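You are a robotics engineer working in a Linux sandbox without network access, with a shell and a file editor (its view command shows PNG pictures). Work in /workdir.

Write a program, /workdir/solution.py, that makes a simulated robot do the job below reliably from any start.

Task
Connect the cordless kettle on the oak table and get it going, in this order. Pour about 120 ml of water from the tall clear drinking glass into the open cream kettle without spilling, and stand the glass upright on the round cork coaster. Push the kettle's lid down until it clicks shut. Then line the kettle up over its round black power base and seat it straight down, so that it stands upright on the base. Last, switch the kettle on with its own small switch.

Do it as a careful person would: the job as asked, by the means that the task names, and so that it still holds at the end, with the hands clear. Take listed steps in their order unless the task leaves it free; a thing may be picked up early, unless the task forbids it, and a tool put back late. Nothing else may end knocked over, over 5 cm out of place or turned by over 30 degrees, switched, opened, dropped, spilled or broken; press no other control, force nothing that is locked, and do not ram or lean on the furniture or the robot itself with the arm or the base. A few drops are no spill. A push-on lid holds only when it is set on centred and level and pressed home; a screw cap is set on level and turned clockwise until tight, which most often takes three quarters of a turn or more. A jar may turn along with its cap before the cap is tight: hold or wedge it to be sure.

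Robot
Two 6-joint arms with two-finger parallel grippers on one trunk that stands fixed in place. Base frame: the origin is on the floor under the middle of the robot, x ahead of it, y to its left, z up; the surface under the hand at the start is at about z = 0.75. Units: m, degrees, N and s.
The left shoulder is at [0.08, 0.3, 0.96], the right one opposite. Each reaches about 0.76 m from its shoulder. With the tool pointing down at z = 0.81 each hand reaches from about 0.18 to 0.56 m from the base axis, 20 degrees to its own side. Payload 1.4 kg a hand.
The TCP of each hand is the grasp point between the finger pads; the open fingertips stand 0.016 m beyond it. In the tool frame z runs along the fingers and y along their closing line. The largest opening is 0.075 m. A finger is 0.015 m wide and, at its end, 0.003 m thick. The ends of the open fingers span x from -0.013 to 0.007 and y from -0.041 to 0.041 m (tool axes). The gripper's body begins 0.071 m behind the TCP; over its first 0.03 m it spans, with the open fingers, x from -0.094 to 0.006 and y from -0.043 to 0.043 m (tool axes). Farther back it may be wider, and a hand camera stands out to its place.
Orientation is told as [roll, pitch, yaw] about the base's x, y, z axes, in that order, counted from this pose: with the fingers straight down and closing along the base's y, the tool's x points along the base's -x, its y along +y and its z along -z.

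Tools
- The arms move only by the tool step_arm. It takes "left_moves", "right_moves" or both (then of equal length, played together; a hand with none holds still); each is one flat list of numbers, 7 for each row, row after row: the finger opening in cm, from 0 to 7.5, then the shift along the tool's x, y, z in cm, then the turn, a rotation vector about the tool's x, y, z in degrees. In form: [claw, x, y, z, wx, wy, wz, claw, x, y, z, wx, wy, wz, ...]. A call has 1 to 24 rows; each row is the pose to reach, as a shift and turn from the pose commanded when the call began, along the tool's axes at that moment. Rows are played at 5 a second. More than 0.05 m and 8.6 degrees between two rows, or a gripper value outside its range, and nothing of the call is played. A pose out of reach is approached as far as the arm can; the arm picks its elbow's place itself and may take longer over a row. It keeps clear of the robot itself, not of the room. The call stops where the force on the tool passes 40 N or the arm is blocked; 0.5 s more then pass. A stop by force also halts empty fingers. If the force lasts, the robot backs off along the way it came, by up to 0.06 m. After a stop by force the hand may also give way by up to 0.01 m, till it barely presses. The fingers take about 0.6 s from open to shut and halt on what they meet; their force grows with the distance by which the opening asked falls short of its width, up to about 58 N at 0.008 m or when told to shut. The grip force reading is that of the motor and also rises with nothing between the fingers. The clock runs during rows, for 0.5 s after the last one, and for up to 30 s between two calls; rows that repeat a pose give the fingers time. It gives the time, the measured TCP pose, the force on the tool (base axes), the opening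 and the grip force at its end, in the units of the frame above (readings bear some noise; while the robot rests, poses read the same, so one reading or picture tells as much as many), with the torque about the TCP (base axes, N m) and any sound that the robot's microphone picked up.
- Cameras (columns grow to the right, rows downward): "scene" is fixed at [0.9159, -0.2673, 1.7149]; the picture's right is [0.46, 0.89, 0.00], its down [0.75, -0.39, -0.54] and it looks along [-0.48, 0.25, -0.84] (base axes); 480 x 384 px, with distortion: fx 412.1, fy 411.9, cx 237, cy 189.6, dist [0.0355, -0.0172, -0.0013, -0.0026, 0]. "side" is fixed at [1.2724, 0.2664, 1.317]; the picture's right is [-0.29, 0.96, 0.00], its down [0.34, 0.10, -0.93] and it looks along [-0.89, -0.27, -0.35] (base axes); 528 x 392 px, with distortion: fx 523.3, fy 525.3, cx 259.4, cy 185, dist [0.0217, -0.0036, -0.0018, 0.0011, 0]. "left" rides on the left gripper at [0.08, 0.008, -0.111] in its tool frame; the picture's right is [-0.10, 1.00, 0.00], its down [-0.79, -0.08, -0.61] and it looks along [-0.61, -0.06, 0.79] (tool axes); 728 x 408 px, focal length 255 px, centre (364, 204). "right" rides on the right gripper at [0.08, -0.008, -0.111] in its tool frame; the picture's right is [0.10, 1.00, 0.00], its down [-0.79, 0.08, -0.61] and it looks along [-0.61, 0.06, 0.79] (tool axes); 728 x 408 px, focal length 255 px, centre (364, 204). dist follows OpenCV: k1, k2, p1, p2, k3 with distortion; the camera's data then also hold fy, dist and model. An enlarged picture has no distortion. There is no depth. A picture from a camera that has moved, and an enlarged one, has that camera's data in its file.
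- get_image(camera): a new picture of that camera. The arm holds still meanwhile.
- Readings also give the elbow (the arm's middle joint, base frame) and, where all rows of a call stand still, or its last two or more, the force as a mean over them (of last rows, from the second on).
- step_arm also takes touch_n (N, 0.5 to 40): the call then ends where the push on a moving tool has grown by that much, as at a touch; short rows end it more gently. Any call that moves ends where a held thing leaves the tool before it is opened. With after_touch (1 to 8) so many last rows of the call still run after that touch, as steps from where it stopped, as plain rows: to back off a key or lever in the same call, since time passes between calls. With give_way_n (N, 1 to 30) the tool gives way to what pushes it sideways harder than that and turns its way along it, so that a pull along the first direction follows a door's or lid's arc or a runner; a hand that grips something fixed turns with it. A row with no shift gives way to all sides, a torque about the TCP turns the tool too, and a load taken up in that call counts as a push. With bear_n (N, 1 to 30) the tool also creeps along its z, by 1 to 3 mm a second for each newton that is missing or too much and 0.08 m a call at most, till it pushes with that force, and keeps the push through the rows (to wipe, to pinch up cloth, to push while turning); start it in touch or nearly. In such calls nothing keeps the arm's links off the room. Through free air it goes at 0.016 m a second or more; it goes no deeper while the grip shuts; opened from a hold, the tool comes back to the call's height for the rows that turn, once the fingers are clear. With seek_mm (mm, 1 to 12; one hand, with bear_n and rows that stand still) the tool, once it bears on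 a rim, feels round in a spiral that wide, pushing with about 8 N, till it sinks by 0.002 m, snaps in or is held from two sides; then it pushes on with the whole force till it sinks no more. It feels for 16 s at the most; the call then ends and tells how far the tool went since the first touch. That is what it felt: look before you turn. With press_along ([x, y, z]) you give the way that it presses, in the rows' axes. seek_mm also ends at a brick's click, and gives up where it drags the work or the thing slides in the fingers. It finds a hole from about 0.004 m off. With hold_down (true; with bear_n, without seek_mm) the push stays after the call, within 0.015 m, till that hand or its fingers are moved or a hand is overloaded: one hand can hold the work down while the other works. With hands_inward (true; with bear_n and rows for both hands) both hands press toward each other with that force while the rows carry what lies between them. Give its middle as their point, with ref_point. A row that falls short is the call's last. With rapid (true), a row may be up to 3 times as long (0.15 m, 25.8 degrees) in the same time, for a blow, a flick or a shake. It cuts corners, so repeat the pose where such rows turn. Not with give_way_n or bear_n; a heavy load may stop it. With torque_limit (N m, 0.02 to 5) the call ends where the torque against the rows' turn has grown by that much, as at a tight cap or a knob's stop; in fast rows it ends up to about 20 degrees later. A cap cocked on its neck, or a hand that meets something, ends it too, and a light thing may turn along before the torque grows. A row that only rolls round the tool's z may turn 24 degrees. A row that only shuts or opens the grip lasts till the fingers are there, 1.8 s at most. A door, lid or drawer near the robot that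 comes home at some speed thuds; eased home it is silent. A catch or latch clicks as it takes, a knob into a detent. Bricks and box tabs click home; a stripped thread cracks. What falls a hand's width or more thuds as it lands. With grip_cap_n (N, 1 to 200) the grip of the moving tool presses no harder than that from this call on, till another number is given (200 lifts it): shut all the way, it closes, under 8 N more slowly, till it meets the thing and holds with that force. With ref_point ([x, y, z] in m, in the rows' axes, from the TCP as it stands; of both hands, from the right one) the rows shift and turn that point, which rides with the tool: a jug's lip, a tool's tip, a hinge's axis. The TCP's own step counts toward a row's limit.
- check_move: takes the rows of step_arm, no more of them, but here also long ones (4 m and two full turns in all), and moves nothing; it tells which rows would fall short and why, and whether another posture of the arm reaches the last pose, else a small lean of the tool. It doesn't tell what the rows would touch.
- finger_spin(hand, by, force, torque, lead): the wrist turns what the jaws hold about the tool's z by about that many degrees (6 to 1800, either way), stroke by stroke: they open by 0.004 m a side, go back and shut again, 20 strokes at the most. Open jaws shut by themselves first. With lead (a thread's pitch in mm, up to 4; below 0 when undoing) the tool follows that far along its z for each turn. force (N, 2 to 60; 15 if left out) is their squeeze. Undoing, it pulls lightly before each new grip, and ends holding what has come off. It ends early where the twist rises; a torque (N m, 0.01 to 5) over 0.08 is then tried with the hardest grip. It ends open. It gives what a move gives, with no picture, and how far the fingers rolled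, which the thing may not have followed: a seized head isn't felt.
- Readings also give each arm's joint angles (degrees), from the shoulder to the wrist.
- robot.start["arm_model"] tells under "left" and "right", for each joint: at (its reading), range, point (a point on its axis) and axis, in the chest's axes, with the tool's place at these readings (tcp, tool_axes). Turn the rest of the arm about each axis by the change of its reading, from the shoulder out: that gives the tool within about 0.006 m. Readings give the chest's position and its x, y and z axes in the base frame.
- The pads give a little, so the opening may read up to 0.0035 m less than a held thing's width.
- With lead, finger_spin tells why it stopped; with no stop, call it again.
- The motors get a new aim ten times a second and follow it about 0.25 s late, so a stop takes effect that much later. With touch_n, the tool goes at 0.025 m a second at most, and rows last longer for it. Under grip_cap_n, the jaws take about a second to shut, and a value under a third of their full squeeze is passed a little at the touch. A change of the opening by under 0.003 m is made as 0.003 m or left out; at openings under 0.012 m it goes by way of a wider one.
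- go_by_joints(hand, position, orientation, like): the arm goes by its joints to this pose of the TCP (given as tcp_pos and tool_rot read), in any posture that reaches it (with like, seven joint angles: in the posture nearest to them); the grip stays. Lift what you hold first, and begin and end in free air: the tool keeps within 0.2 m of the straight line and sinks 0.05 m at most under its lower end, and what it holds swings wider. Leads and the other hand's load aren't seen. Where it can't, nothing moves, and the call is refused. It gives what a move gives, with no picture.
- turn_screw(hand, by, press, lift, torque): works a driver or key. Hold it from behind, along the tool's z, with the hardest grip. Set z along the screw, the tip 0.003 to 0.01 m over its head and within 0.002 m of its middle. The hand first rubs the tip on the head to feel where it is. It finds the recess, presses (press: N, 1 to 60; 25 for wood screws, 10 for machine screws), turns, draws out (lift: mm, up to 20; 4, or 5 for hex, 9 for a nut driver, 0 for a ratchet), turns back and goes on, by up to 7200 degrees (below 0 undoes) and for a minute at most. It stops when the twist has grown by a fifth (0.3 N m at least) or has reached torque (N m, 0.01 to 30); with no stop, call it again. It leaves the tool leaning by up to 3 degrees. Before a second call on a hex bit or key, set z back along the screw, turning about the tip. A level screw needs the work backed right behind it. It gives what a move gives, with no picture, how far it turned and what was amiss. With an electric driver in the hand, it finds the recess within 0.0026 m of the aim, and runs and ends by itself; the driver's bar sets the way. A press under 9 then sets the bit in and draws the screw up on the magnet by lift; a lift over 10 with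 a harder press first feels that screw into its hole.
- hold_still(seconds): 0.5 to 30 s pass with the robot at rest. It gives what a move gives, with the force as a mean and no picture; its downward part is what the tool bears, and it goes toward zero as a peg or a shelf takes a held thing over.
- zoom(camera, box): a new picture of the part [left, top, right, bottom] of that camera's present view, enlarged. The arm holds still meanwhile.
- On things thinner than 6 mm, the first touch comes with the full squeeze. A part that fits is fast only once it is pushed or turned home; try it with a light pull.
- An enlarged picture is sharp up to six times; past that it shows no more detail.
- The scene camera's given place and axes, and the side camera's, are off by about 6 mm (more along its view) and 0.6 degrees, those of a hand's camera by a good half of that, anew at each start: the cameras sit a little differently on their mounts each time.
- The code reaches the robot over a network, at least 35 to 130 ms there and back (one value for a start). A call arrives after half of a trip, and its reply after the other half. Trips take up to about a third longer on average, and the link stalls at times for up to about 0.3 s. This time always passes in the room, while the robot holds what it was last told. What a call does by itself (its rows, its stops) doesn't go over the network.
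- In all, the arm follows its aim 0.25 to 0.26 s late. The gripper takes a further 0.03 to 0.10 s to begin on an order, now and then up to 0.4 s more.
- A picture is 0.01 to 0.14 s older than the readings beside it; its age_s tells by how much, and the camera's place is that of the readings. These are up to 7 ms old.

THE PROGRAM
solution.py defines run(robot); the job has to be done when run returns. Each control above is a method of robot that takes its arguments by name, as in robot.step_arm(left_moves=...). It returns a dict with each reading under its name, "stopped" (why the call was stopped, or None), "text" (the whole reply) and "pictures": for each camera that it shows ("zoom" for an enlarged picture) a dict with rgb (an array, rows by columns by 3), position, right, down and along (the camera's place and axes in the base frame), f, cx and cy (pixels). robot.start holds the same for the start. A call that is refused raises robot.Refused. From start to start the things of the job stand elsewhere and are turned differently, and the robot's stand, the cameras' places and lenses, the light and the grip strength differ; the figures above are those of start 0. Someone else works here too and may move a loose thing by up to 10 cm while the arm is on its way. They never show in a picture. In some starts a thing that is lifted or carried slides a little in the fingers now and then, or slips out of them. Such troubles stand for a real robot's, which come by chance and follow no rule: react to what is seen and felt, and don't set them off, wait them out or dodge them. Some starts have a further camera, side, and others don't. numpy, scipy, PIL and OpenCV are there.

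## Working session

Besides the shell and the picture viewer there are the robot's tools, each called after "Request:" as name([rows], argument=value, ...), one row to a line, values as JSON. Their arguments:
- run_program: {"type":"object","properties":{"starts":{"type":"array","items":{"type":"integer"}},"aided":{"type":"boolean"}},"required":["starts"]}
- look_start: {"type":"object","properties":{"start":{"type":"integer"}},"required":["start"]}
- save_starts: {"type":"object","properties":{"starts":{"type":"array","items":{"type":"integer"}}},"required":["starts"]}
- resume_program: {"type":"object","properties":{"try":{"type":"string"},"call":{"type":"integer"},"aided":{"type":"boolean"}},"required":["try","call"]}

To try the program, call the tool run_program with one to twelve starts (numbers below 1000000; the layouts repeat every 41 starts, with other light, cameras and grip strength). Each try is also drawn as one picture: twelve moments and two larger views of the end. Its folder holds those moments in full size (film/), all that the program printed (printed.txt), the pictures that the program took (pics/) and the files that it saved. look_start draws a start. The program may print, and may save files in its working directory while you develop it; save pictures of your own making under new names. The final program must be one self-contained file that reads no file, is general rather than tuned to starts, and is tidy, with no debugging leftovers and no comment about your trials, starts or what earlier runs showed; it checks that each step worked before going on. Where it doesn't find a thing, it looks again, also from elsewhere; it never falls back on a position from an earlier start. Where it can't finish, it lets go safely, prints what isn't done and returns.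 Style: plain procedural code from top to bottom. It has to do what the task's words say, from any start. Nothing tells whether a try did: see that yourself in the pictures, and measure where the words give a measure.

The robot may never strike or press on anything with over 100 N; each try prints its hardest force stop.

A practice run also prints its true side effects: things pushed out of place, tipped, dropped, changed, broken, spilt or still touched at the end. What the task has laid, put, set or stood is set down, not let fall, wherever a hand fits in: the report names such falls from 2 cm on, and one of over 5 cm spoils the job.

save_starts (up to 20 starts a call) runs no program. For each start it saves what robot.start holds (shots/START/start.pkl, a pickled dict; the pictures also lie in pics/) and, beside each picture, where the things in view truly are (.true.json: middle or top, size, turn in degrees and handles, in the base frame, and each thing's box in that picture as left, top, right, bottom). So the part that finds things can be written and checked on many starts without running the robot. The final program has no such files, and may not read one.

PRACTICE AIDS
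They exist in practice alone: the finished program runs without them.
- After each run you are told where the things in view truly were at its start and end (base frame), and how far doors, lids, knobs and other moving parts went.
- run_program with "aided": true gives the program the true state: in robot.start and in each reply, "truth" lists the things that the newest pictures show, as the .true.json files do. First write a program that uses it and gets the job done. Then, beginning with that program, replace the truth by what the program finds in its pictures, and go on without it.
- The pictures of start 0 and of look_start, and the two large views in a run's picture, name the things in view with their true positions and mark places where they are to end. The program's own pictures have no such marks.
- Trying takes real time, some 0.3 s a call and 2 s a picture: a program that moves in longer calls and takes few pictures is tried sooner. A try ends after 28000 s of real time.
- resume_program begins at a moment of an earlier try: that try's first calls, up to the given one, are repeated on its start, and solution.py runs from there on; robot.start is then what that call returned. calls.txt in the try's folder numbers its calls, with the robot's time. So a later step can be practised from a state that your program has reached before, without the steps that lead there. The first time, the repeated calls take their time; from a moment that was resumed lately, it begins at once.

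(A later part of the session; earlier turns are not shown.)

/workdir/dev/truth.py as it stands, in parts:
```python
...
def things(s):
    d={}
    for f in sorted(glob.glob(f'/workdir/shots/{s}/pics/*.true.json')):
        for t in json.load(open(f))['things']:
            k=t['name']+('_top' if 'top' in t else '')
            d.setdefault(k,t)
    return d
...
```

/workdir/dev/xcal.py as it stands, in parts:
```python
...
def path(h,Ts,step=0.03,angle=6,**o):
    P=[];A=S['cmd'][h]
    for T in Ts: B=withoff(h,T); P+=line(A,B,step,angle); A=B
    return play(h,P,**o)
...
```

```bash
cd /workdir; cat dev/truth.py dev/st1.py; python3 - <<'E'
import sys; sys.path.insert(0,'dev')
from truth import *
import numpy as np
for s in range(40):
    t=things(s)
    try:
        k=t['kettle']; a=np.radians(k['yaw']); K=np.array(k['centre'][:2])-0.0315*np.array([np.cos(a),np.sin(a)])
        g=np.array(t['tall glass']['centre'][:2]); c=np.array(t['coaster']['centre'][:2]); b=np.array(t['kettle base']['centre'][:2]); sb=np.array(t.get('sugar bowl',{'centre':[9,9]})['centre'][:2])
        print(s,'K',K.round(3),'yaw %4.0f'%k['yaw'],'g',g,'c',c,'b',b,'sugar',sb,'|Kg| %.3f |Kc| %.3f |Kb| %.3f |gs| %.3f |gc| %.3f'%tuple(np.linalg.norm(v) for v in (K-g,K-c,K-b,g-sb,g-c)), 'plug',t.get('kettle plug',{}).get('centre'))
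    except KeyError as e: print(s,e)
E
```

```text
import pickle, json, glob, numpy as np
def things(s):
    d={}
    for f in sorted(glob.glob(f'/workdir/shots/{s}/pics/*.true.json')):
        for t in json.load(open(f))['things']:
            k=t['name']+('_top' if 'top' in t else '')
            d.setdefault(k,t)
    return d
def start(s): return pickle.load(open(f'/workdir/shots/{s}/start.pkl','rb'))
from plan0 import *; from truth import *; from vis0 import kettle_pose
np.set_printoptions(precision=0,suppress=True,linewidth=200)
h='right'
def clear(T,w,obs):
    q=ik(h,T); X,r=body(h,q); F=place(T,fingers(w))
    return np.minimum((obs(X)-r).min(-1),obs(F).min(-1)),slack(q),q
for s in range(40):
    th=things(s); K=kettle_pose(th['kettle']); g=np.array(th['tall glass']['centre']); c=np.array(th['coaster']['centre']); sb=np.array(th['sugar bowl']['centre'])
    obs=lambda X:np.minimum(np.minimum(d_kettle(X,K,1.43),d_room(X,h)),d_cyl(X-[*sb[:2],0.75],0.045,0,0.094))
    line='%2d yaw %4d '%(s,th['kettle']['yaw'])
    for down,gz in [(15,0.115),(25,0.118),(35,0.12),(45,0.125),(55,0.13)]:
        G=at(z=gz)@tool(0,down)
        yaw=np.radians(np.arange(-80,100,5))
        o=[]
        for p in (g,c):
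            T=at(p[0],p[1],0.75)@rot(2,yaw)@G; T=np.stack([T,T@at(z=-0.05) if down>60 else at(z=0.0)@at(p[0],p[1],0.75)@rot(2,yaw)@at(-0.06)@G,at(z=0.06)@T],1)
            cl,sl,q=clear(T,0.075,obs); o.append(np.minimum(cl*1000,sl*3).min(1).max())
        psi,spin,hh=[a.ravel() for a in np.meshgrid(np.radians(np.arange(-60,150,10)),np.radians(np.arange(-180,180,10)),[0.03,0.045,0.06])]
        al=np.radians([0,30,50,62,75,88]); inset=np.array([-0.1,-0.085,-0.055,-0.022,-0.02,-0.02]); up=np.array([0.02,0.02,0.02,0.008,0,0])
        Gl=at(*K[:2,3],0.946)@rot(2,psi)[:,None]@at(inset,0,hh[:,None]+up)@rot(1,al)@at(-0.03,0,-0.176)@rot(2,spin)[:,None]
        T=Gl@G; ok=slack(ik(h,T)).min(1)>0
        if ok.any():
            T,Gl,psi,spin,hh=T[ok],Gl[ok],psi[ok],spin[ok],hh[ok]
            cl,sl,q=clear(T,0.06,obs); cl=np.minimum(cl,obs(place(Gl,GL)).min(-1)+0.005)
            sc=np.minimum(np.minimum(cl*1000,sl*3).min(1),20)-(hh-0.03)*200; b=sc.argmax()
            line+='| %2d: %3.0f %3.0f p%3.0f (%4.0f %4.0f %2.0f)'%(down,o[0],o[1],np.minimum(cl*1000,sl*3).min(1)[b],np.degrees(psi[b]),np.degrees(spin[b]),hh[b]*1000)
        else: line+='| %2d: %3.0f %3.0f none               '%(down,o[0],o[1])
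    print(line)
0 K [ 0.571 -0.039] yaw  136 g [ 0.517 -0.22 ] c [ 0.619 -0.216] b [0.431 0.361] sugar [ 0.43 -0.36] |Kg| 0.189 |Kc| 0.184 |Kb| 0.424 |gs| 0.165 |gc| 0.102 plug [0.42, 0.508, 0.89]
1 K [ 0.406 -0.112] yaw    0 g [ 0.3   -0.296] c [ 0.484 -0.305] b [0.428 0.279] sugar [ 0.33 -0.41] |Kg| 0.212 |Kc| 0.208 |Kb| 0.392 |gs| 0.118 |gc| 0.184 plug [0.32, 0.458, 0.89]
2 K [ 0.54  -0.039] yaw  174 g [ 0.36 -0.29] c [ 0.568 -0.219] b [0.371 0.207] sugar [ 0.38 -0.41] |Kg| 0.309 |Kc| 0.182 |Kb| 0.299 |gs| 0.122 |gc| 0.220 plug [0.37, 0.458, 0.89]
3 K [ 0.5   -0.001] yaw    3 g [ 0.393 -0.133] c [ 0.578 -0.216] b [0.431 0.411] sugar [ 0.43 -0.31] |Kg| 0.170 |Kc| 0.229 |Kb| 0.417 |gs| 0.181 |gc| 0.203 plug [0.42, 0.558, 0.89]
4 K [ 0.495 -0.007] yaw   10 g [ 0.568 -0.156] c [ 0.668 -0.271] b [0.491 0.348] sugar [ 0.48 -0.36] |Kg| 0.166 |Kc| 0.315 |Kb| 0.355 |gs| 0.222 |gc| 0.152 plug [0.47, 0.508, 0.89]
5 K [ 0.526 -0.063] yaw    7 g [ 0.491 -0.224] c [ 0.616 -0.227] b [0.602 0.279] sugar [ 0.53 -0.41] |Kg| 0.165 |Kc| 0.187 |Kb| 0.350 |gs| 0.190 |gc| 0.125 plug [0.52, 0.458, 0.89]
6 K [0.563 0.008] yaw  174 g [ 0.493 -0.153] c [ 0.656 -0.29 ] b [0.473 0.271] sugar [ 0.48 -0.36] |Kg| 0.175 |Kc| 0.312 |Kb| 0.278 |gs| 0.207 |gc| 0.213 plug [0.47, 0.508, 0.89]
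7 K [0.435 0.015] yaw   -5 g [ 0.354 -0.251] c [ 0.491 -0.145] b [0.434 0.288] sugar [ 0.33 -0.36] |Kg| 0.278 |Kc| 0.169 |Kb| 0.273 |gs| 0.112 |gc| 0.173 plug [0.32, 0.508, 0.89]
8 K [0.554 0.037] yaw  172 g [ 0.486 -0.117] c [ 0.581 -0.295] b [0.545 0.313] sugar [ 0.43 -0.31] |Kg| 0.168 |Kc| 0.333 |Kb| 0.277 |gs| 0.201 |gc| 0.202 plug [0.42, 0.558, 0.89]
9 K [ 0.484 -0.044] yaw   -3 g [ 0.392 -0.2  ] c [ 0.59  -0.291] b [0.512 0.257] sugar [ 0.43 -0.41] |Kg| 0.181 |Kc| 0.269 |Kb| 0.303 |gs| 0.213 |gc| 0.218 plug [0.42, 0.458, 0.89]
10 K [ 0.586 -0.063] yaw  175 g [ 0.473 -0.222] c [ 0.62  -0.245] b [0.535 0.26 ] sugar [ 0.48 -0.36] |Kg| 0.195 |Kc| 0.185 |Kb| 0.327 |gs| 0.138 |gc| 0.149 plug [0.47, 0.508, 0.89]
11 K [ 0.489 -0.094] yaw  169 g [ 0.447 -0.252] c [ 0.604 -0.29 ] b [0.44  0.253] sugar [ 0.43 -0.41] |Kg| 0.163 |Kc| 0.227 |Kb| 0.350 |gs| 0.159 |gc| 0.162 plug [0.42, 0.458, 0.89]
12 K [ 0.443 -0.072] yaw   60 g [ 0.391 -0.31 ] c [ 0.554 -0.331] b [0.538 0.299] sugar [ 0.43 -0.41] |Kg| 0.243 |Kc| 0.281 |Kb| 0.383 |gs| 0.107 |gc| 0.164 plug [0.42, 0.458, 0.89]
13 K [0.564 0.   ] yaw -174 g [ 0.574 -0.153] c [ 0.662 -0.279] b [0.549 0.238] sugar [ 0.53 -0.41] |Kg| 0.154 |Kc| 0.296 |Kb| 0.238 |gs| 0.261 |gc| 0.154 plug [0.52, 0.458, 0.89]
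14 K [0.503 0.032] yaw   -9 g [ 0.425 -0.142] c [ 0.571 -0.249] b [0.431 0.411] sugar [ 0.43 -0.31] |Kg| 0.191 |Kc| 0.289 |Kb| 0.386 |gs| 0.168 |gc| 0.181 plug [0.42, 0.558, 0.89]
15 K [0.523 0.003] yaw -159 g [ 0.422 -0.278] c [ 0.611 -0.333] b [0.458 0.318] sugar [ 0.43 -0.41] |Kg| 0.299 |Kc| 0.348 |Kb| 0.321 |gs| 0.132 |gc| 0.197 plug [0.42, 0.458, 0.89]
16 K [0.437 0.037] yaw   -4 g [ 0.333 -0.128] c [ 0.476 -0.135] b [0.443 0.325] sugar [ 0.33 -0.31] |Kg| 0.195 |Kc| 0.177 |Kb| 0.288 |gs| 0.182 |gc| 0.143 plug [0.32, 0.558, 0.89]
17 K [ 0.506 -0.024] yaw -160 g [ 0.378 -0.253] c [ 0.519 -0.244] b [0.39  0.251] sugar [ 0.38 -0.36] |Kg| 0.262 |Kc| 0.220 |Kb| 0.299 |gs| 0.107 |gc| 0.141 plug None
18 K [0.616 0.021] yaw -125 g [ 0.484 -0.204] c [ 0.671 -0.246] b [0.544 0.295] sugar [ 0.53 -0.41] |Kg| 0.261 |Kc| 0.272 |Kb| 0.284 |gs| 0.211 |gc| 0.192 plug [0.52, 0.458, 0.89]
19 K [ 0.469 -0.026] yaw   35 g [ 0.328 -0.257] c [ 0.533 -0.216] b [0.398 0.327] sugar [ 0.38 -0.36] |Kg| 0.271 |Kc| 0.200 |Kb| 0.360 |gs| 0.115 |gc| 0.209 plug [0.37, 0.508, 0.89]
20 K [ 0.516 -0.044] yaw  -82 g [ 0.479 -0.311] c [ 0.71  -0.348] b [0.531 0.311] sugar [ 0.53 -0.41] |Kg| 0.270 |Kc| 0.361 |Kb| 0.355 |gs| 0.111 |gc| 0.234 plug [0.52, 0.458, 0.89]
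21 K [ 0.442 -0.076] yaw   90 g [ 0.441 -0.22 ] c [ 0.568 -0.306] b [0.495 0.259] sugar [ 0.43 -0.41] |Kg| 0.145 |Kc| 0.263 |Kb| 0.339 |gs| 0.190 |gc| 0.153 plug [0.42, 0.458, 0.89]
22 K [ 0.474 -0.042] yaw   81 g [ 0.371 -0.224] c [ 0.506 -0.332] b [0.424 0.23 ] sugar [ 0.38 -0.36] |Kg| 0.209 |Kc| 0.292 |Kb| 0.277 |gs| 0.136 |gc| 0.173 plug [0.37, 0.508, 0.89]
23 K [ 0.48 -0.01] yaw   90 g [ 0.343 -0.23 ] c [ 0.54  -0.182] b [0.486 0.306] sugar [ 0.38 -0.36] |Kg| 0.259 |Kc| 0.182 |Kb| 0.317 |gs| 0.135 |gc| 0.203 plug [0.37, 0.508, 0.89]
24 K [ 0.491 -0.058] yaw   86 g [ 0.326 -0.129] c [ 0.578 -0.206] b [0.453 0.382] sugar [ 0.38 -0.31] |Kg| 0.179 |Kc| 0.171 |Kb| 0.442 |gs| 0.189 |gc| 0.264 plug [0.37, 0.558, 0.89]
25 K [0.475 0.044] yaw   10 g [ 0.442 -0.168] c [ 0.623 -0.196] b [0.481 0.361] sugar [ 0.48 -0.36] |Kg| 0.214 |Kc| 0.282 |Kb| 0.318 |gs| 0.196 |gc| 0.183 plug [0.47, 0.508, 0.89]
26 K [ 0.462 -0.098] yaw  109 g [ 0.441 -0.289] c [ 0.58  -0.305] b [0.484 0.281] sugar [ 0.43 -0.41] |Kg| 0.192 |Kc| 0.238 |Kb| 0.379 |gs| 0.121 |gc| 0.140 plug [0.42, 0.458, 0.89]
27 K [0.53 0.05] yaw -108 g [ 0.359 -0.185] c [ 0.533 -0.275] b [0.498 0.28 ] sugar [ 0.38 -0.36] |Kg| 0.290 |Kc| 0.325 |Kb| 0.232 |gs| 0.176 |gc| 0.196 plug [0.37, 0.508, 0.89]
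28 K [ 0.49  -0.052] yaw   84 g [ 0.366 -0.236] c [ 0.515 -0.25 ] b [0.503 0.34 ] sugar [ 0.38 -0.36] |Kg| 0.221 |Kc| 0.199 |Kb| 0.393 |gs| 0.125 |gc| 0.150 plug [0.37, 0.508, 0.89]
29 K [0.532 0.016] yaw -163 g [ 0.342 -0.243] c [ 0.543 -0.234] b [0.51  0.313] sugar [ 0.38 -0.36] |Kg| 0.321 |Kc| 0.250 |Kb| 0.298 |gs| 0.123 |gc| 0.201 plug None
30 K [ 0.451 -0.007] yaw   -2 g [ 0.345 -0.15 ] c [ 0.522 -0.266] b [0.381 0.411] sugar [ 0.38 -0.31] |Kg| 0.178 |Kc| 0.269 |Kb| 0.424 |gs| 0.164 |gc| 0.212 plug [0.37, 0.558, 0.89]
31 K [ 0.525 -0.107] yaw   95 g [ 0.502 -0.3  ] c [ 0.712 -0.152] b [0.531 0.311] sugar [ 0.53 -0.41] |Kg| 0.194 |Kc| 0.192 |Kb| 0.418 |gs| 0.114 |gc| 0.257 plug [0.52, 0.458, 0.89]
32 K [ 0.402 -0.112] yaw    5 g [ 0.464 -0.302] c [ 0.598 -0.345] b [0.516 0.254] sugar [ 0.43 -0.41] |Kg| 0.200 |Kc| 0.305 |Kb| 0.383 |gs| 0.113 |gc| 0.141 plug [0.42, 0.458, 0.89]
33 K [0.454 0.008] yaw   -4 g [ 0.388 -0.167] c [ 0.566 -0.181] b [0.452 0.348] sugar [ 0.38 -0.36] |Kg| 0.187 |Kc| 0.220 |Kb| 0.340 |gs| 0.193 |gc| 0.179 plug [0.37, 0.508, 0.89]
34 K [ 0.428 -0.015] yaw   15 g [ 0.34  -0.193] c [ 0.527 -0.176] b [0.398 0.276] sugar [ 0.38 -0.36] |Kg| 0.198 |Kc| 0.189 |Kb| 0.293 |gs| 0.172 |gc| 0.188 plug [0.37, 0.508, 0.89]
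35 K [0.558 0.021] yaw -171 g [ 0.406 -0.14 ] c [ 0.585 -0.234] b [0.44  0.246] sugar [ 0.43 -0.31] |Kg| 0.221 |Kc| 0.256 |Kb| 0.254 |gs| 0.172 |gc| 0.202 plug [0.42, 0.558, 0.89]
36 K [0.492 0.024] yaw   -8 g [ 0.409 -0.183] c [ 0.617 -0.213] b [0.519 0.401] sugar [ 0.43 -0.31] |Kg| 0.223 |Kc| 0.268 |Kb| 0.378 |gs| 0.129 |gc| 0.210 plug [0.42, 0.558, 0.89]
37 K [0.502 0.016] yaw  -18 g [ 0.483 -0.263] c [ 0.644 -0.334] b [0.524 0.286] sugar [ 0.48 -0.36] |Kg| 0.279 |Kc| 0.377 |Kb| 0.271 |gs| 0.097 |gc| 0.176 plug [0.47, 0.508, 0.89]
38 K [0.567 0.082] yaw  -90 g [ 0.39 -0.12] c [ 0.596 -0.152] b [0.431 0.411] sugar [ 0.43 -0.31] |Kg| 0.269 |Kc| 0.236 |Kb| 0.356 |gs| 0.194 |gc| 0.208 plug [0.42, 0.558, 0.89]
39 K [0.499 0.07 ] yaw  103 g [ 0.333 -0.079] c [ 0.529 -0.172] b [0.409 0.366] sugar [ 0.38 -0.31] |Kg| 0.223 |Kc| 0.244 |Kb| 0.309 |gs| 0.236 |gc| 0.217 plug [0.37, 0.558, 0.89]
```

```bash
cd /workdir; ls; ls dev v | head -100; wc -l dev/*.py; cat dev/kin.py
```

```text
dev
pics
runs
shots
solution.py
start0
v
dev:
an2.py
an3.py
an4.py
cal0.py
e1.py
e2.py
e3.py
e4.py
e5.py
e6.py
err0.pkl
fit.pkl
fitshape.py
kin.py
mk.sh
mont.py
plan0.py
plan0c.py
shape.py
st1.py
t1.py
t2.py
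t3.py
t4.py
t5.py
truth.py
vis0.py
xcal.py
xload.py
xmove.py

v:
a.jpg
b.jpg
c.jpg
e2a.jpg
e2b.jpg
m0.jpg
m1.jpg
m2.jpg
m3.jpg
   17 dev/an2.py
   19 dev/an3.py
   15 dev/an4.py
    1 dev/cal0.py
   15 dev/e1.py
   42 dev/e2.py
   54 dev/e3.py
   57 dev/e4.py
   24 dev/e5.py
   43 dev/e6.py
   97 dev/fitshape.py
   97 dev/kin.py
   24 dev/mont.py
   58 dev/plan0.py
   56 dev/plan0c.py
  108 dev/shape.py
   28 dev/st1.py
   19 dev/t1.py
   25 dev/t2.py
   17 dev/t3.py
   12 dev/t4.py
   11 dev/t5.py
    9 dev/truth.py
   36 dev/vis0.py
   27 dev/xcal.py
   23 dev/xload.py
   71 dev/xmove.py
 1005 total
import numpy as np
from scipy.spatial.transform import Rotation

TABLE = 0.75
UP = np.array([0.0, 0.0, 1.0])
SIDE = {"left": 1.0, "right": -1.0}
TOOL_DOWN = np.diag([-1.0, 1.0, -1.0])
UPPER, FORE, FORE_BEND, WRIST = 0.264, 0.25224, np.radians(13.76), 0.074
TCP_FROM_WRIST = np.array([0.0442, 0.0, 0.1664])
LOW = np.radians([-148, -88, 2, -88, -88, -118])
HIGH = np.radians([148, 118, 175, 88, 88, 118])


def unit(v):
    return np.asarray(v, float) / np.linalg.norm(v, axis=-1, keepdims=True)


def turn(vector):
    return Rotation.from_rotvec(vector).as_matrix()


def turn_of(matrix):
    return Rotation.from_matrix(matrix).as_rotvec()


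def rx(a):
    c, s = np.cos(a), np.sin(a)
    return np.array([[1, 0, 0], [0, c, -s], [0, s, c]])


def ry(a):
    c, s = np.cos(a), np.sin(a)
    return np.array([[c, 0, s], [0, 1, 0], [-s, 0, c]])


def rz(a):
    c, s = np.cos(a), np.sin(a)
    return np.array([[c, -s, 0], [s, c, 0], [0, 0, 1]])


def wrap(a):
    return (a + np.pi) % (2 * np.pi) - np.pi


def pose(position, axes=np.eye(3)):
    T = np.eye(4)
    T[:3, :3], T[:3, 3] = axes, position
    return T


def inverse(T):
    return pose(-T[:3, :3].T @ T[:3, 3], T[:3, :3].T)


def apply(T, points):
    return np.asarray(points) @ T[:3, :3].T + T[:3, 3]


def read_pose(reply, hand):
    axes = Rotation.from_euler("xyz", reply[hand + "_tool_rot"], degrees=True).as_matrix()
    return pose(reply[hand + "_tcp_pos"], axes @ TOOL_DOWN)


def read_joints(reply, hand):
    q, s = np.radians(reply[hand + "_joint angles"]), SIDE[hand]
    return np.array([-s * q[0], q[1], q[3], q[4], s * (q[5] - np.pi / 2), -s * q[6]])


def chain(hand, q):
    """Shoulder, elbow, wrist pitch joint, wrist centre, and the pose of the TCP."""
    swing = rz(q[0])
    shoulder = np.array([0.06, 0.3 * SIDE[hand], 0.96]) + 0.02 * swing[:, 0]
    elbow = shoulder + UPPER * (swing @ ry(q[1]))[:, 2]
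    knuckle = elbow + FORE * (swing @ ry(q[1] + q[2] - FORE_BEND))[:, 2]
    link = swing @ ry(q[1] + q[2] + q[3])
    wrist = knuckle + WRIST * link[:, 2]
    axes = link @ rx(-q[4]) @ rz(q[5])
    return np.array([shoulder, elbow, knuckle, wrist]), pose(wrist + axes @ TCP_FROM_WRIST, axes)


def solve_arm(hand, T):
    """The joint angles (elbow up) that put the TCP at T, or None if it is out of reach."""
    axes = T[:3, :3]
    w = T[:3, 3] - axes @ TCP_FROM_WRIST - [0.06, 0.3 * SIDE[hand], 0.96]
    swing = np.arctan2(w[1], w[0])
    local = rz(-swing) @ axes
    side = np.arcsin(np.clip(local[1, 2], -1, 1))
    pitch = np.arctan2(local[0, 2], local[2, 2]) % (2 * np.pi)
    rest = (ry(pitch) @ rx(-side)).T @ local
    out, up = np.hypot(w[0], w[1]) - 0.02 - WRIST * np.sin(pitch), w[2] - WRIST * np.cos(pitch)
    c = (out ** 2 + up ** 2 - UPPER ** 2 - FORE ** 2) / (2 * UPPER * FORE)
    if abs(c) > 1:
        return None
    bend = np.arccos(c)
    lift = np.arctan2(out, up) - np.arctan2(FORE * np.sin(bend), UPPER + FORE * np.cos(bend))
    return np.array([swing, lift, bend + FORE_BEND, wrap(pitch - lift - bend - FORE_BEND), side,
                     np.arctan2(rest[1, 0], rest[0, 0])])
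```

```bash
cd /workdir/dev; cat xmove.py; cat xload.py; cat xcal.py; cat cal0.py
```

```text
import pickle, time
S = {"log": []}
np.set_printoptions(precision=4, suppress=True, linewidth=200)

def begin(robot):
    S["robot"], S["reply"] = robot, robot.start
    S["cmd"] = {h: read_pose(robot.start, h) for h in SIDE}
    S["claw"] = {h: 7.5 for h in SIDE}
    S["truth"] = {}
    note_truth(robot.start)

def note_truth(r):
    for t in r.get("truth") or []:
        S["truth"][t["name"] + ("_top" if "top" in t else "")] = t

def call(name, **kw):
    r = getattr(S["robot"], name)(**kw)
    if "left_tcp_pos" in r: S["reply"] = r
    note_truth(r)
    S["log"].append(dict(name=name, kw=kw, r=r, reply={k: v for k, v in S["reply"].items() if k not in ("pictures","truth")}, cmd={h: S["cmd"][h].copy() for h in SIDE}, truth=dict(S["truth"])))
    return r

def extra(r):
    return [l for l in r["text"].split("\n") if not l.startswith(("left_", "right_", "chest", "time", "left joints", "right joints"))]

def show(hand, label=""):
    r = S["reply"]; T = read_pose(r, hand); C = S["cmd"][hand]; qc = solve_arm(hand, C)
    print(len(S["log"]), label, "t", r["time"], "pos", T[:3, 3], "dp", ((T[:3, 3] - C[:3, 3]) * 1000).round(1), "q", np.degrees(read_joints(r, hand)).round(1), "dq", None if qc is None else np.degrees(read_joints(r, hand) - qc).round(1),
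          "F", r[hand + "_force"], "M", r[hand + "_wrist_torque"], "w", r[hand + "_grip_width"], r[hand + "_gripper_force"], extra(r))

def play(hand, poses, claw=None, **opts):
    if claw is not None: S["claw"][hand] = claw
    r = None
    for i in range(0, len(poses), 24):
        part = poses[i:i + 24]; inv = inverse(S["cmd"][hand]); rows = []
        for T in part:
            D = inv @ T
            rows += [S["claw"][hand], *(D[:3, 3] * 100), *np.degrees(turn_of(D[:3, :3]))]
        S["cmd"][hand] = part[-1]
        r = call("step_arm", **{hand + "_moves": [float(v) for v in rows]}, **opts)
        if r["stopped"]:
            S["cmd"][hand] = read_pose(r, hand); break
    return r

def line(A, B, step=0.04, angle=7.0):
    w = turn_of(A[:3, :3].T @ B[:3, :3]); d = B[:3, 3] - A[:3, 3]
    n = int(max(1, np.ceil(max(np.linalg.norm(d) / step, np.degrees(np.linalg.norm(w)) / angle))))
    return [pose(A[:3, 3] + d * t, A[:3, :3] @ turn(w * t)) for t in np.arange(1, n + 1) / n]

def go_line(hand, T, step=0.04, angle=7.0, **opts):
    return play(hand, line(S["cmd"][hand], T, step, angle), **opts)

def go_joint(hand, T, step=0.04, angle=7.0, **opts):
    a, b = solve_arm(hand, S["cmd"][hand]), solve_arm(hand, T)
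    assert b is not None and (b > LOW).all() and (b < HIGH).all(), (hand, None if b is None else np.degrees(b))
    n = 1
    while True:
        P = [chain(hand, a + (b - a) * t)[1] for t in np.arange(n + 1) / n]
        if all(len(line(A, B, step, angle)) == 1 for A, B in zip(P, P[1:])): break
        n += 1
    return play(hand, P[1:], **opts)

def tool(p, yaw, down, roll=0):
    """down: degrees below the horizon that the fingers point."""
    return pose(p, rz(np.radians(yaw)) @ ry(np.radians(90 + down)) @ rz(np.radians(roll)))

def shifted(T, d):
    T = T.copy(); T[:3, 3] += d; return T

def finish():
    pickle.dump(S["log"], open("log.pkl", "wb"))
def jac(h,q):
    T=frames(h,q)[3]; J=np.zeros((6,6))
    for i in range(6):
        d=np.zeros(6); d[i]=1e-5; U=frames(h,q+d)[3]; J[:3,i]=(U[:3,3]-T[:3,3])/1e-5; J[3:,i]=turn_of(U[:3,:3]@T[:3,:3].T)/1e-5
    return J
KP=np.array([80,80,80,10,10,10.])
def sag(h,T,com,W):
    q=ik(h,T); F=np.array([0,0,-W]); return jac(h,q).T@np.r_[F,np.cross(com-T[:3,3],F)]/KP
def resync(h,T):
    e=Rotation.from_matrix(T[:3,:3]@TOOL_DOWN).as_euler('xyz',degrees=True)
    S['cmd'][h]=T; return call('go_by_joints',hand=h,position=[float(v) for v in T[:3,3]],orientation=[float(v) for v in e])
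def probe(h,label,poses,**o):
    t0=S['reply']['time']; C=poses[-1]; r=play(h,poses,**o); M=read_pose(r,h)
    print(label,'rows',len(poses),'dt %.1f'%(r['time']-t0),'dp',((M[:3,3]-C[:3,3])*1000).round(1),'dq',np.degrees(read_joints(r,h)-ik(h,C)).round(1),r[h+'_force'],r['stopped']); return r
def kpts():
    t=S['truth']; return np.array([t['kettle']['centre'],t['kettle']['handles'][0],t['kettle lid']['pivot'],t['kettle switch']['pivot']])
def kfull():
    if 'kloc' not in S: S['kloc']=place(inv(kpose()),kpts())
    A,B=S['kloc'],kpts(); R=Rotation.align_vectors(B-B.mean(0),A-A.mean(0))[0].as_matrix(); return pose(B.mean(0)-R@A.mean(0),R)
def ks(h,label,r=None):
    K=kfull(); T=true(h); G=inv(K)@T; C=S['cmd'][h]; M=read_pose(S['reply'],h)
    print('   %-8s K'%label,K[:3,3].round(3),'ypr',Rotation.from_matrix(K[:3,:3]).as_euler('ZYX',degrees=True).round(1),'foot',S['truth']['kettle']['foot_top_z'][0],'tcp in K',(G[:3,3]*1000).round(0),'down %.1f'%np.degrees(np.arcsin(-G[2,2])),
      'dp %.0f'%(1000*np.linalg.norm(M[:3,3]-C[:3,3])),'dq',np.degrees(read_joints(S['reply'],h)-ik(h,C)).round(1),'w',S['reply'][h+'_grip_width'],S['reply']['stopped'] or '')
def delta(x): return pose(x[:3],turn(x[3:6]))
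def BB(h):
    b=pose([0.06,0.3*SIDE[h],0.92]); return b@delta(np.array(CAL[h][12:]))@inverse(b)
def tocmd(h,T):
    q=ik(h,inverse(BB(h))@T)-CAL[h][:6]
    if slack(q)<-3: print('WARN',h,np.degrees(q))
    return chain(h,q)[1]
def true(h): return BB(h)@chain(h,read_joints(S['reply'],h)+CAL[h][:6])[1]
OFFS={h:np.zeros(6) for h in SIDE}
def withoff(h,T): return chain(h,ik(h,tocmd(h,T))+OFFS[h])[1]
def path(h,Ts,step=0.03,angle=6,**o):
    P=[];A=S['cmd'][h]
    for T in Ts: B=withoff(h,T); P+=line(A,B,step,angle); A=B
    return play(h,P,**o)
def settle(h,T,n=1):
    for _ in range(n):
        OFFS[h]=OFFS[h]+(ik(h,tocmd(h,T))-read_joints(S['reply'],h)); path(h,[T])
def claw(h,c,**o): return play(h,[S['cmd'][h]],claw=c,**o)
def tr(*names):
    for n in names:
        t=S['truth'][n]; print('     ',n,{k:t[k] for k in ('centre','yaw','tilt','now','foot_top_z') if k in t})
def kpose():
    t=S['truth']['kettle']; a=np.radians(t['yaw']); return pose(np.array([t['centre'][0],t['centre'][1],0.75])-0.0315*np.array([np.cos(a),np.sin(a),0]),rz(a))
def zoom_at(cam,p,size):
    v=S['robot'].start['pictures'][cam]; d=np.array(p)-v['position']; z=d@v['along']; u,w=v['cx']+v['f']*(d@v['right'])/z,v['cy']+v['f']*(d@v['down'])/z; r=size*v['f']/z/2
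    H,W=v['rgb'].shape[:2]
    return call('zoom',camera=cam,box=[int(max(0,u-r*1.25)),int(max(0,w-r)),int(min(W,u+r*1.25)),int(min(H,w+r))])
CAL={'left': [0.0217, 0.0122, 0.0023, 0.0029, -0.0483, -0.0663, 0.0014, -0.0019, -0.0025, 0.0006, 0.0002, 0.0001, -0.0004, 0.0047, -0.0036, 0.0008, -0.0205, 0.0009], 'right': [0.0121, 0.009, 0.0122, 0.0613, -0.0405, -0.026, 0.0018, -0.0025, -0.0024, -0.0041, 0.0028, 0.0005, 0.0153, 0.0038, -0.0044, -0.0041, -0.0143, 0.0005]}
```

```bash
cd /workdir/dev; cat plan0.py; cat e6.py
```

```text
import sys; sys.path.insert(0,'/workdir/dev')
from kin import *
def rot(axis,a):
    a=np.asarray(a,float); c,s=np.cos(a),np.sin(a); R=np.zeros(a.shape+(4,4)); i,j=(axis+1)%3,(axis+2)%3
    R[...,axis,axis]=R[...,3,3]=1; R[...,i,i]=R[...,j,j]=c; R[...,j,i]=s; R[...,i,j]=-s; return R
def at(x=0,y=0,z=0):
    x,y,z=np.broadcast_arrays(x,y,z); T=np.zeros(x.shape+(4,4))+np.eye(4); T[...,0,3]=x;T[...,1,3]=y;T[...,2,3]=z; return T
def inv(T): return np.linalg.inv(T)
def place(T,P): return P@np.swapaxes(T[...,:3,:3],-1,-2)+T[...,None,:3,3]
def ik(hand,T):
    w=(T@[-0.0442,0,-0.1664,1])[...,:3]-[0.06,0.3*SIDE[hand],0.96]
    swing=np.arctan2(w[...,1],w[...,0]); L=rot(2,-swing)@T
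    side=np.arcsin(np.clip(L[...,1,2],-1,1)); pitch=np.arctan2(L[...,0,2],L[...,2,2])%(2*np.pi)
    rest=rot(0,side)@rot(1,-pitch)@L
    out,up=np.hypot(w[...,0],w[...,1])-0.02-WRIST*np.sin(pitch),w[...,2]-WRIST*np.cos(pitch)
    bend=np.arccos(np.clip((out**2+up**2-UPPER**2-FORE**2)/(2*UPPER*FORE),-1,1))
    lift=np.arctan2(out,up)-np.arctan2(FORE*np.sin(bend),UPPER+FORE*np.cos(bend))
    return np.stack([swing,lift,bend+FORE_BEND,wrap(pitch-lift-bend-FORE_BEND),side,np.arctan2(rest[...,1,0],rest[...,0,0])],-1)
def frames(hand,q):
    a=at(0.06,0.3*SIDE[hand],0.96)@rot(2,q[...,0])@at(0.02)@rot(1,q[...,1])
    b=a@at(z=UPPER)@rot(1,q[...,2]-FORE_BEND); c=b@at(z=FORE)@rot(1,q[...,3]+FORE_BEND)
    return a,b,c,c@at(z=WRIST)@rot(0,-q[...,4])@rot(2,q[...,5])@at(0.0442,0,0.1664)
LO=np.radians([-120,-85,28,-85,-82,-115]); HI=np.radians([120,115,168,85,82,115])
def slack(q): return np.degrees(np.minimum(q-LO,HI-q).min(-1))
def fingers(w):
    P=[]
    for z,x0,x1,t in [(0.016,-0.008,0.006,0.003),(0,-0.02,0.008,0.005),(-0.02,-0.033,0.01,0.010),(-0.04,-0.05,0.012,0.016),(-0.055,-0.07,0.013,0.02),(-0.067,-0.094,0.014,0.022)]:
        for x in np.linspace(x0,x1,int((x1-x0)/0.017)+2):
            for s in(-1,1): P+=[(x,s*w/2,z),(x,s*(w/2+t),z)]
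    return np.array(P)
PALM=np.array([(x,y,z,0.003) for x in np.linspace(-0.091,0.003,6) for y in np.linspace(-0.045,0.045,5) for z in(-0.073,-0.095)]+[(-0.044,0,z,0.032) for z in(-0.12,-0.145,-0.17)]
  +[(x,0,-0.118,0.007) for x in (0,0.02,0.04,0.06)]+[(0.087,0,-0.119,0.022)])
def body(hand,q):
    a,b,c,T=frames(hand,q)
    A=np.array([(0,0,z,0.04) for z in(0.15,0.21,0.264)]);B=np.array([(0,0,z,0.04) for z in (0.05,0.1,0.15,0.2,0.25)]);C=np.array([(0,0,0.04,0.035),(-0.06,0,0.074,0.035)])
    return np.concatenate([place(F,X[:,:3]) for F,X in((a,A),(b,B),(c,C),(T,PALM))],-2),np.r_[A[:,3],B[:,3],C[:,3],PALM[:,3]]
def d_cyl(X,r,z0,z1):
    a=np.hypot(X[...,0],X[...,1])-r; b=np.maximum(z0-X[...,2],X[...,2]-z1)
    return np.hypot(np.maximum(a,0),np.maximum(b,0))+np.minimum(np.maximum(a,b),0)
def d_seg(X,a,b):
    a,b=np.array(a),np.array(b); t=np.clip((X-a)@(b-a)/((b-a)@(b-a)),0,1); return np.linalg.norm(X-a-t[...,None]*(b-a),axis=-1)
HP=[(0.06,0,0.178),(0.105,0,0.180),(0.121,0,0.16),(0.127,0,0.07),(0.11,0,0.047),(0.075,0,0.037)]
def lidT(a): return at(0.062,0,0.199)@rot(1,a)@at(-0.062,0,-0.199)
def d_kettle(X,K,lid,handle=True,withlid=True):
    X=place(inv(K),X); d=d_cyl(X,np.interp(X[...,2],[0.03,0.196],[0.078,0.06]),0,0.196)
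    d=np.minimum(d,d_seg(X,(-0.05,0,0.183),(-0.064,0,0.188))-0.012)
    d=np.minimum(d,d_seg(X,(0.035,-0.06,0.022),(0.058,-0.1,0.022))-0.013)
    if handle:
        for a,b in zip(HP,HP[1:]): d=np.minimum(d,d_seg(X,a,b)-0.0115)
    if withlid:
        L=place(inv(lidT(lid)),X); d=np.minimum(d,np.maximum(d_cyl(L,0.0585,0.192,0.204),-0.042-L[...,0])); d=np.minimum(d,d_cyl(L-[-0.008,0,0],0.016,0.2,0.226))
    return d
def d_room(X,hand):
    d=X[...,2]-0.75
    d=np.minimum(d,np.maximum(X[...,0]-0.14,X[...,2]-0.81)); d=np.minimum(d,d_cyl(X-[0.06,0.3*SIDE[hand],0],0.05,0.8,1.0))
    return np.minimum(d,0.46-abs(X[...,1]+(0.02 if hand=='left' else 0)*0))
def tool(yaw,down,roll=0): return rot(2,np.radians(yaw))@rot(1,np.radians(90+down))@rot(2,np.radians(roll))
GL=np.array([(0.03*np.cos(a),0.03*np.sin(a),z) for a in np.arange(10)*np.pi/5 for z in np.linspace(0,0.176,7)])
def run(robot):
  begin(robot); kfull()
  try:
    for h in SIDE: go_line(h,shifted(S['cmd'][h],[0,0,0.1]))
    h='right'; g=S['truth']['tall glass']['centre']
    G=at(z=0.115)@tool4(0,15); G0=at(g[0],g[1],0.75)@rot(2,np.radians(10))
    go_joint(h,tocmd(h,G0@at(-0.08,0,0.1)@G)); path(h,[G0@at(-0.07)@G]); path(h,[G0@G],step=0.02); claw(h,0)
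    go_line(h,shifted(S['cmd'][h],[0,0,0.22]))
    def fix(r,T):
        if r['stopped']:
            r=resync(h,T); return True
    T=tool([0.62,-0.28,1.12],0,-12); A=shifted(T,[0,0,0.03]); go_line(h,tool([0.62,-0.28,1.12],0,15)); resync(h,T)
    for o in (dict(),dict(rapid=True),dict(touch_n=40),dict(torque_limit=5),dict(give_way_n=30),dict(bear_n=1),dict(grip_cap_n=200)):
        try:
            r=probe(h,str(o),[A]+line(A,T,0.015)+[T]*4,**o); print('    ',extra(r)); resync(h,T)
        except robot.Refused as e: print(o,e)
    for n in (1,1,2,3):
        r=probe(h,'stand',[T]*n); fix(r,T)
    for n in (1,2):
        r=probe(h,'wiggle',[T]*4+[shifted(T,[0,0.02,0])]*n); resync(h,T)
    go_line(h,tool([0.5,-0.3,1.1],0,25))
    h='left'; K=kpose()
    def L(a,d=0): return pose((K@lidT(np.radians(a))@[-0.02,0,0.204+d,1])[:3],(K@tool4(180,40))[:3,:3])@at(z=-0.014)
    go_joint(h,tocmd(h,L(82,0.05)),claw=6); path(h,[L(82,-0.015)],step=0.015)
    K2=at(0.5,0.06,0.75)@rot(2,np.radians(150))
    def tip(x,z,down): return at(x,0,z)@tool4(180,down)@at(z=-0.016)
    for name,g in [('abut50',tip(0.068,0.125,50)),('abut58',tip(0.068,0.125,58)),('abut65',tip(0.066,0.135,65))]:
        K=kpose(); T=K@g; OFFS[h]=np.zeros(6); print(name,np.degrees(ik(h,T)).round(0))
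        go_joint(h,tocmd(h,at(z=0.04)@T@at(z=-0.08)),claw=4.5); path(h,[T@at(z=-0.04)]); path(h,[T],step=0.015,); ks(h,'in'); play(h,[S['cmd'][h]],claw=2.8); path(h,[K@at(-0.015)@g],step=0.005); ks(h,'press'); claw(h,0); ks(h,'grip')
        def carry(Ks,Ws,**o):
            P=[]
            for A,W in zip(Ks,Ws): OFFS[h]=-sag(h,A@g,(A@[0.01,0,0.09,1])[:3],W); P+=line(P[-1] if P else S['cmd'][h],withoff(h,A@g),0.03,6)
            r=play(h,P,**o); print('      F',r[h+'_force'],r[h+'_wrist_torque']); return r
        U=at(z=0.04)@K2; W=10.5
        for label,Ks,Ws in [('drag',line(K,K2,0.015,3),[2]*24),('lift',[at(z=z)@K2 for z in np.linspace(0,0.04,10)],np.minimum(np.linspace(2,16,10),W)),('stand',[U]*6,[W]*6),('side',[at(0,y,0)@U for y in (0.01,0.02,0.03)],[W]*3),
                ('out',[at(x,0.03,0)@U for x in (0.01,0.02,0.03)],[W]*3),('in',[at(x,0.03,0)@U for x in (0.02,0.01,0)],[W]*3),('up',[at(z=0.025)@U],[W]),('down',[U],[W]),('stand',[U]*6,[W]*6),
                ('land',[at(z=z)@K2 for z in (0.02,0.01,0,0,0,0,0,0)],[W,W,W,8,6,4,2,0])]:
            r=carry(Ks,Ws); ks(h,label)
            if r['stopped']: break
        claw(h,4.5); go_line(h,S['cmd'][h]@at(z=-0.07),step=0.02); ks(h,'off')
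        if r['stopped']: resync(h,shifted(S['cmd'][h],[0,0,0.02]))
        if S['truth']['kettle']['tilt']>3: break
  finally: finish()
```

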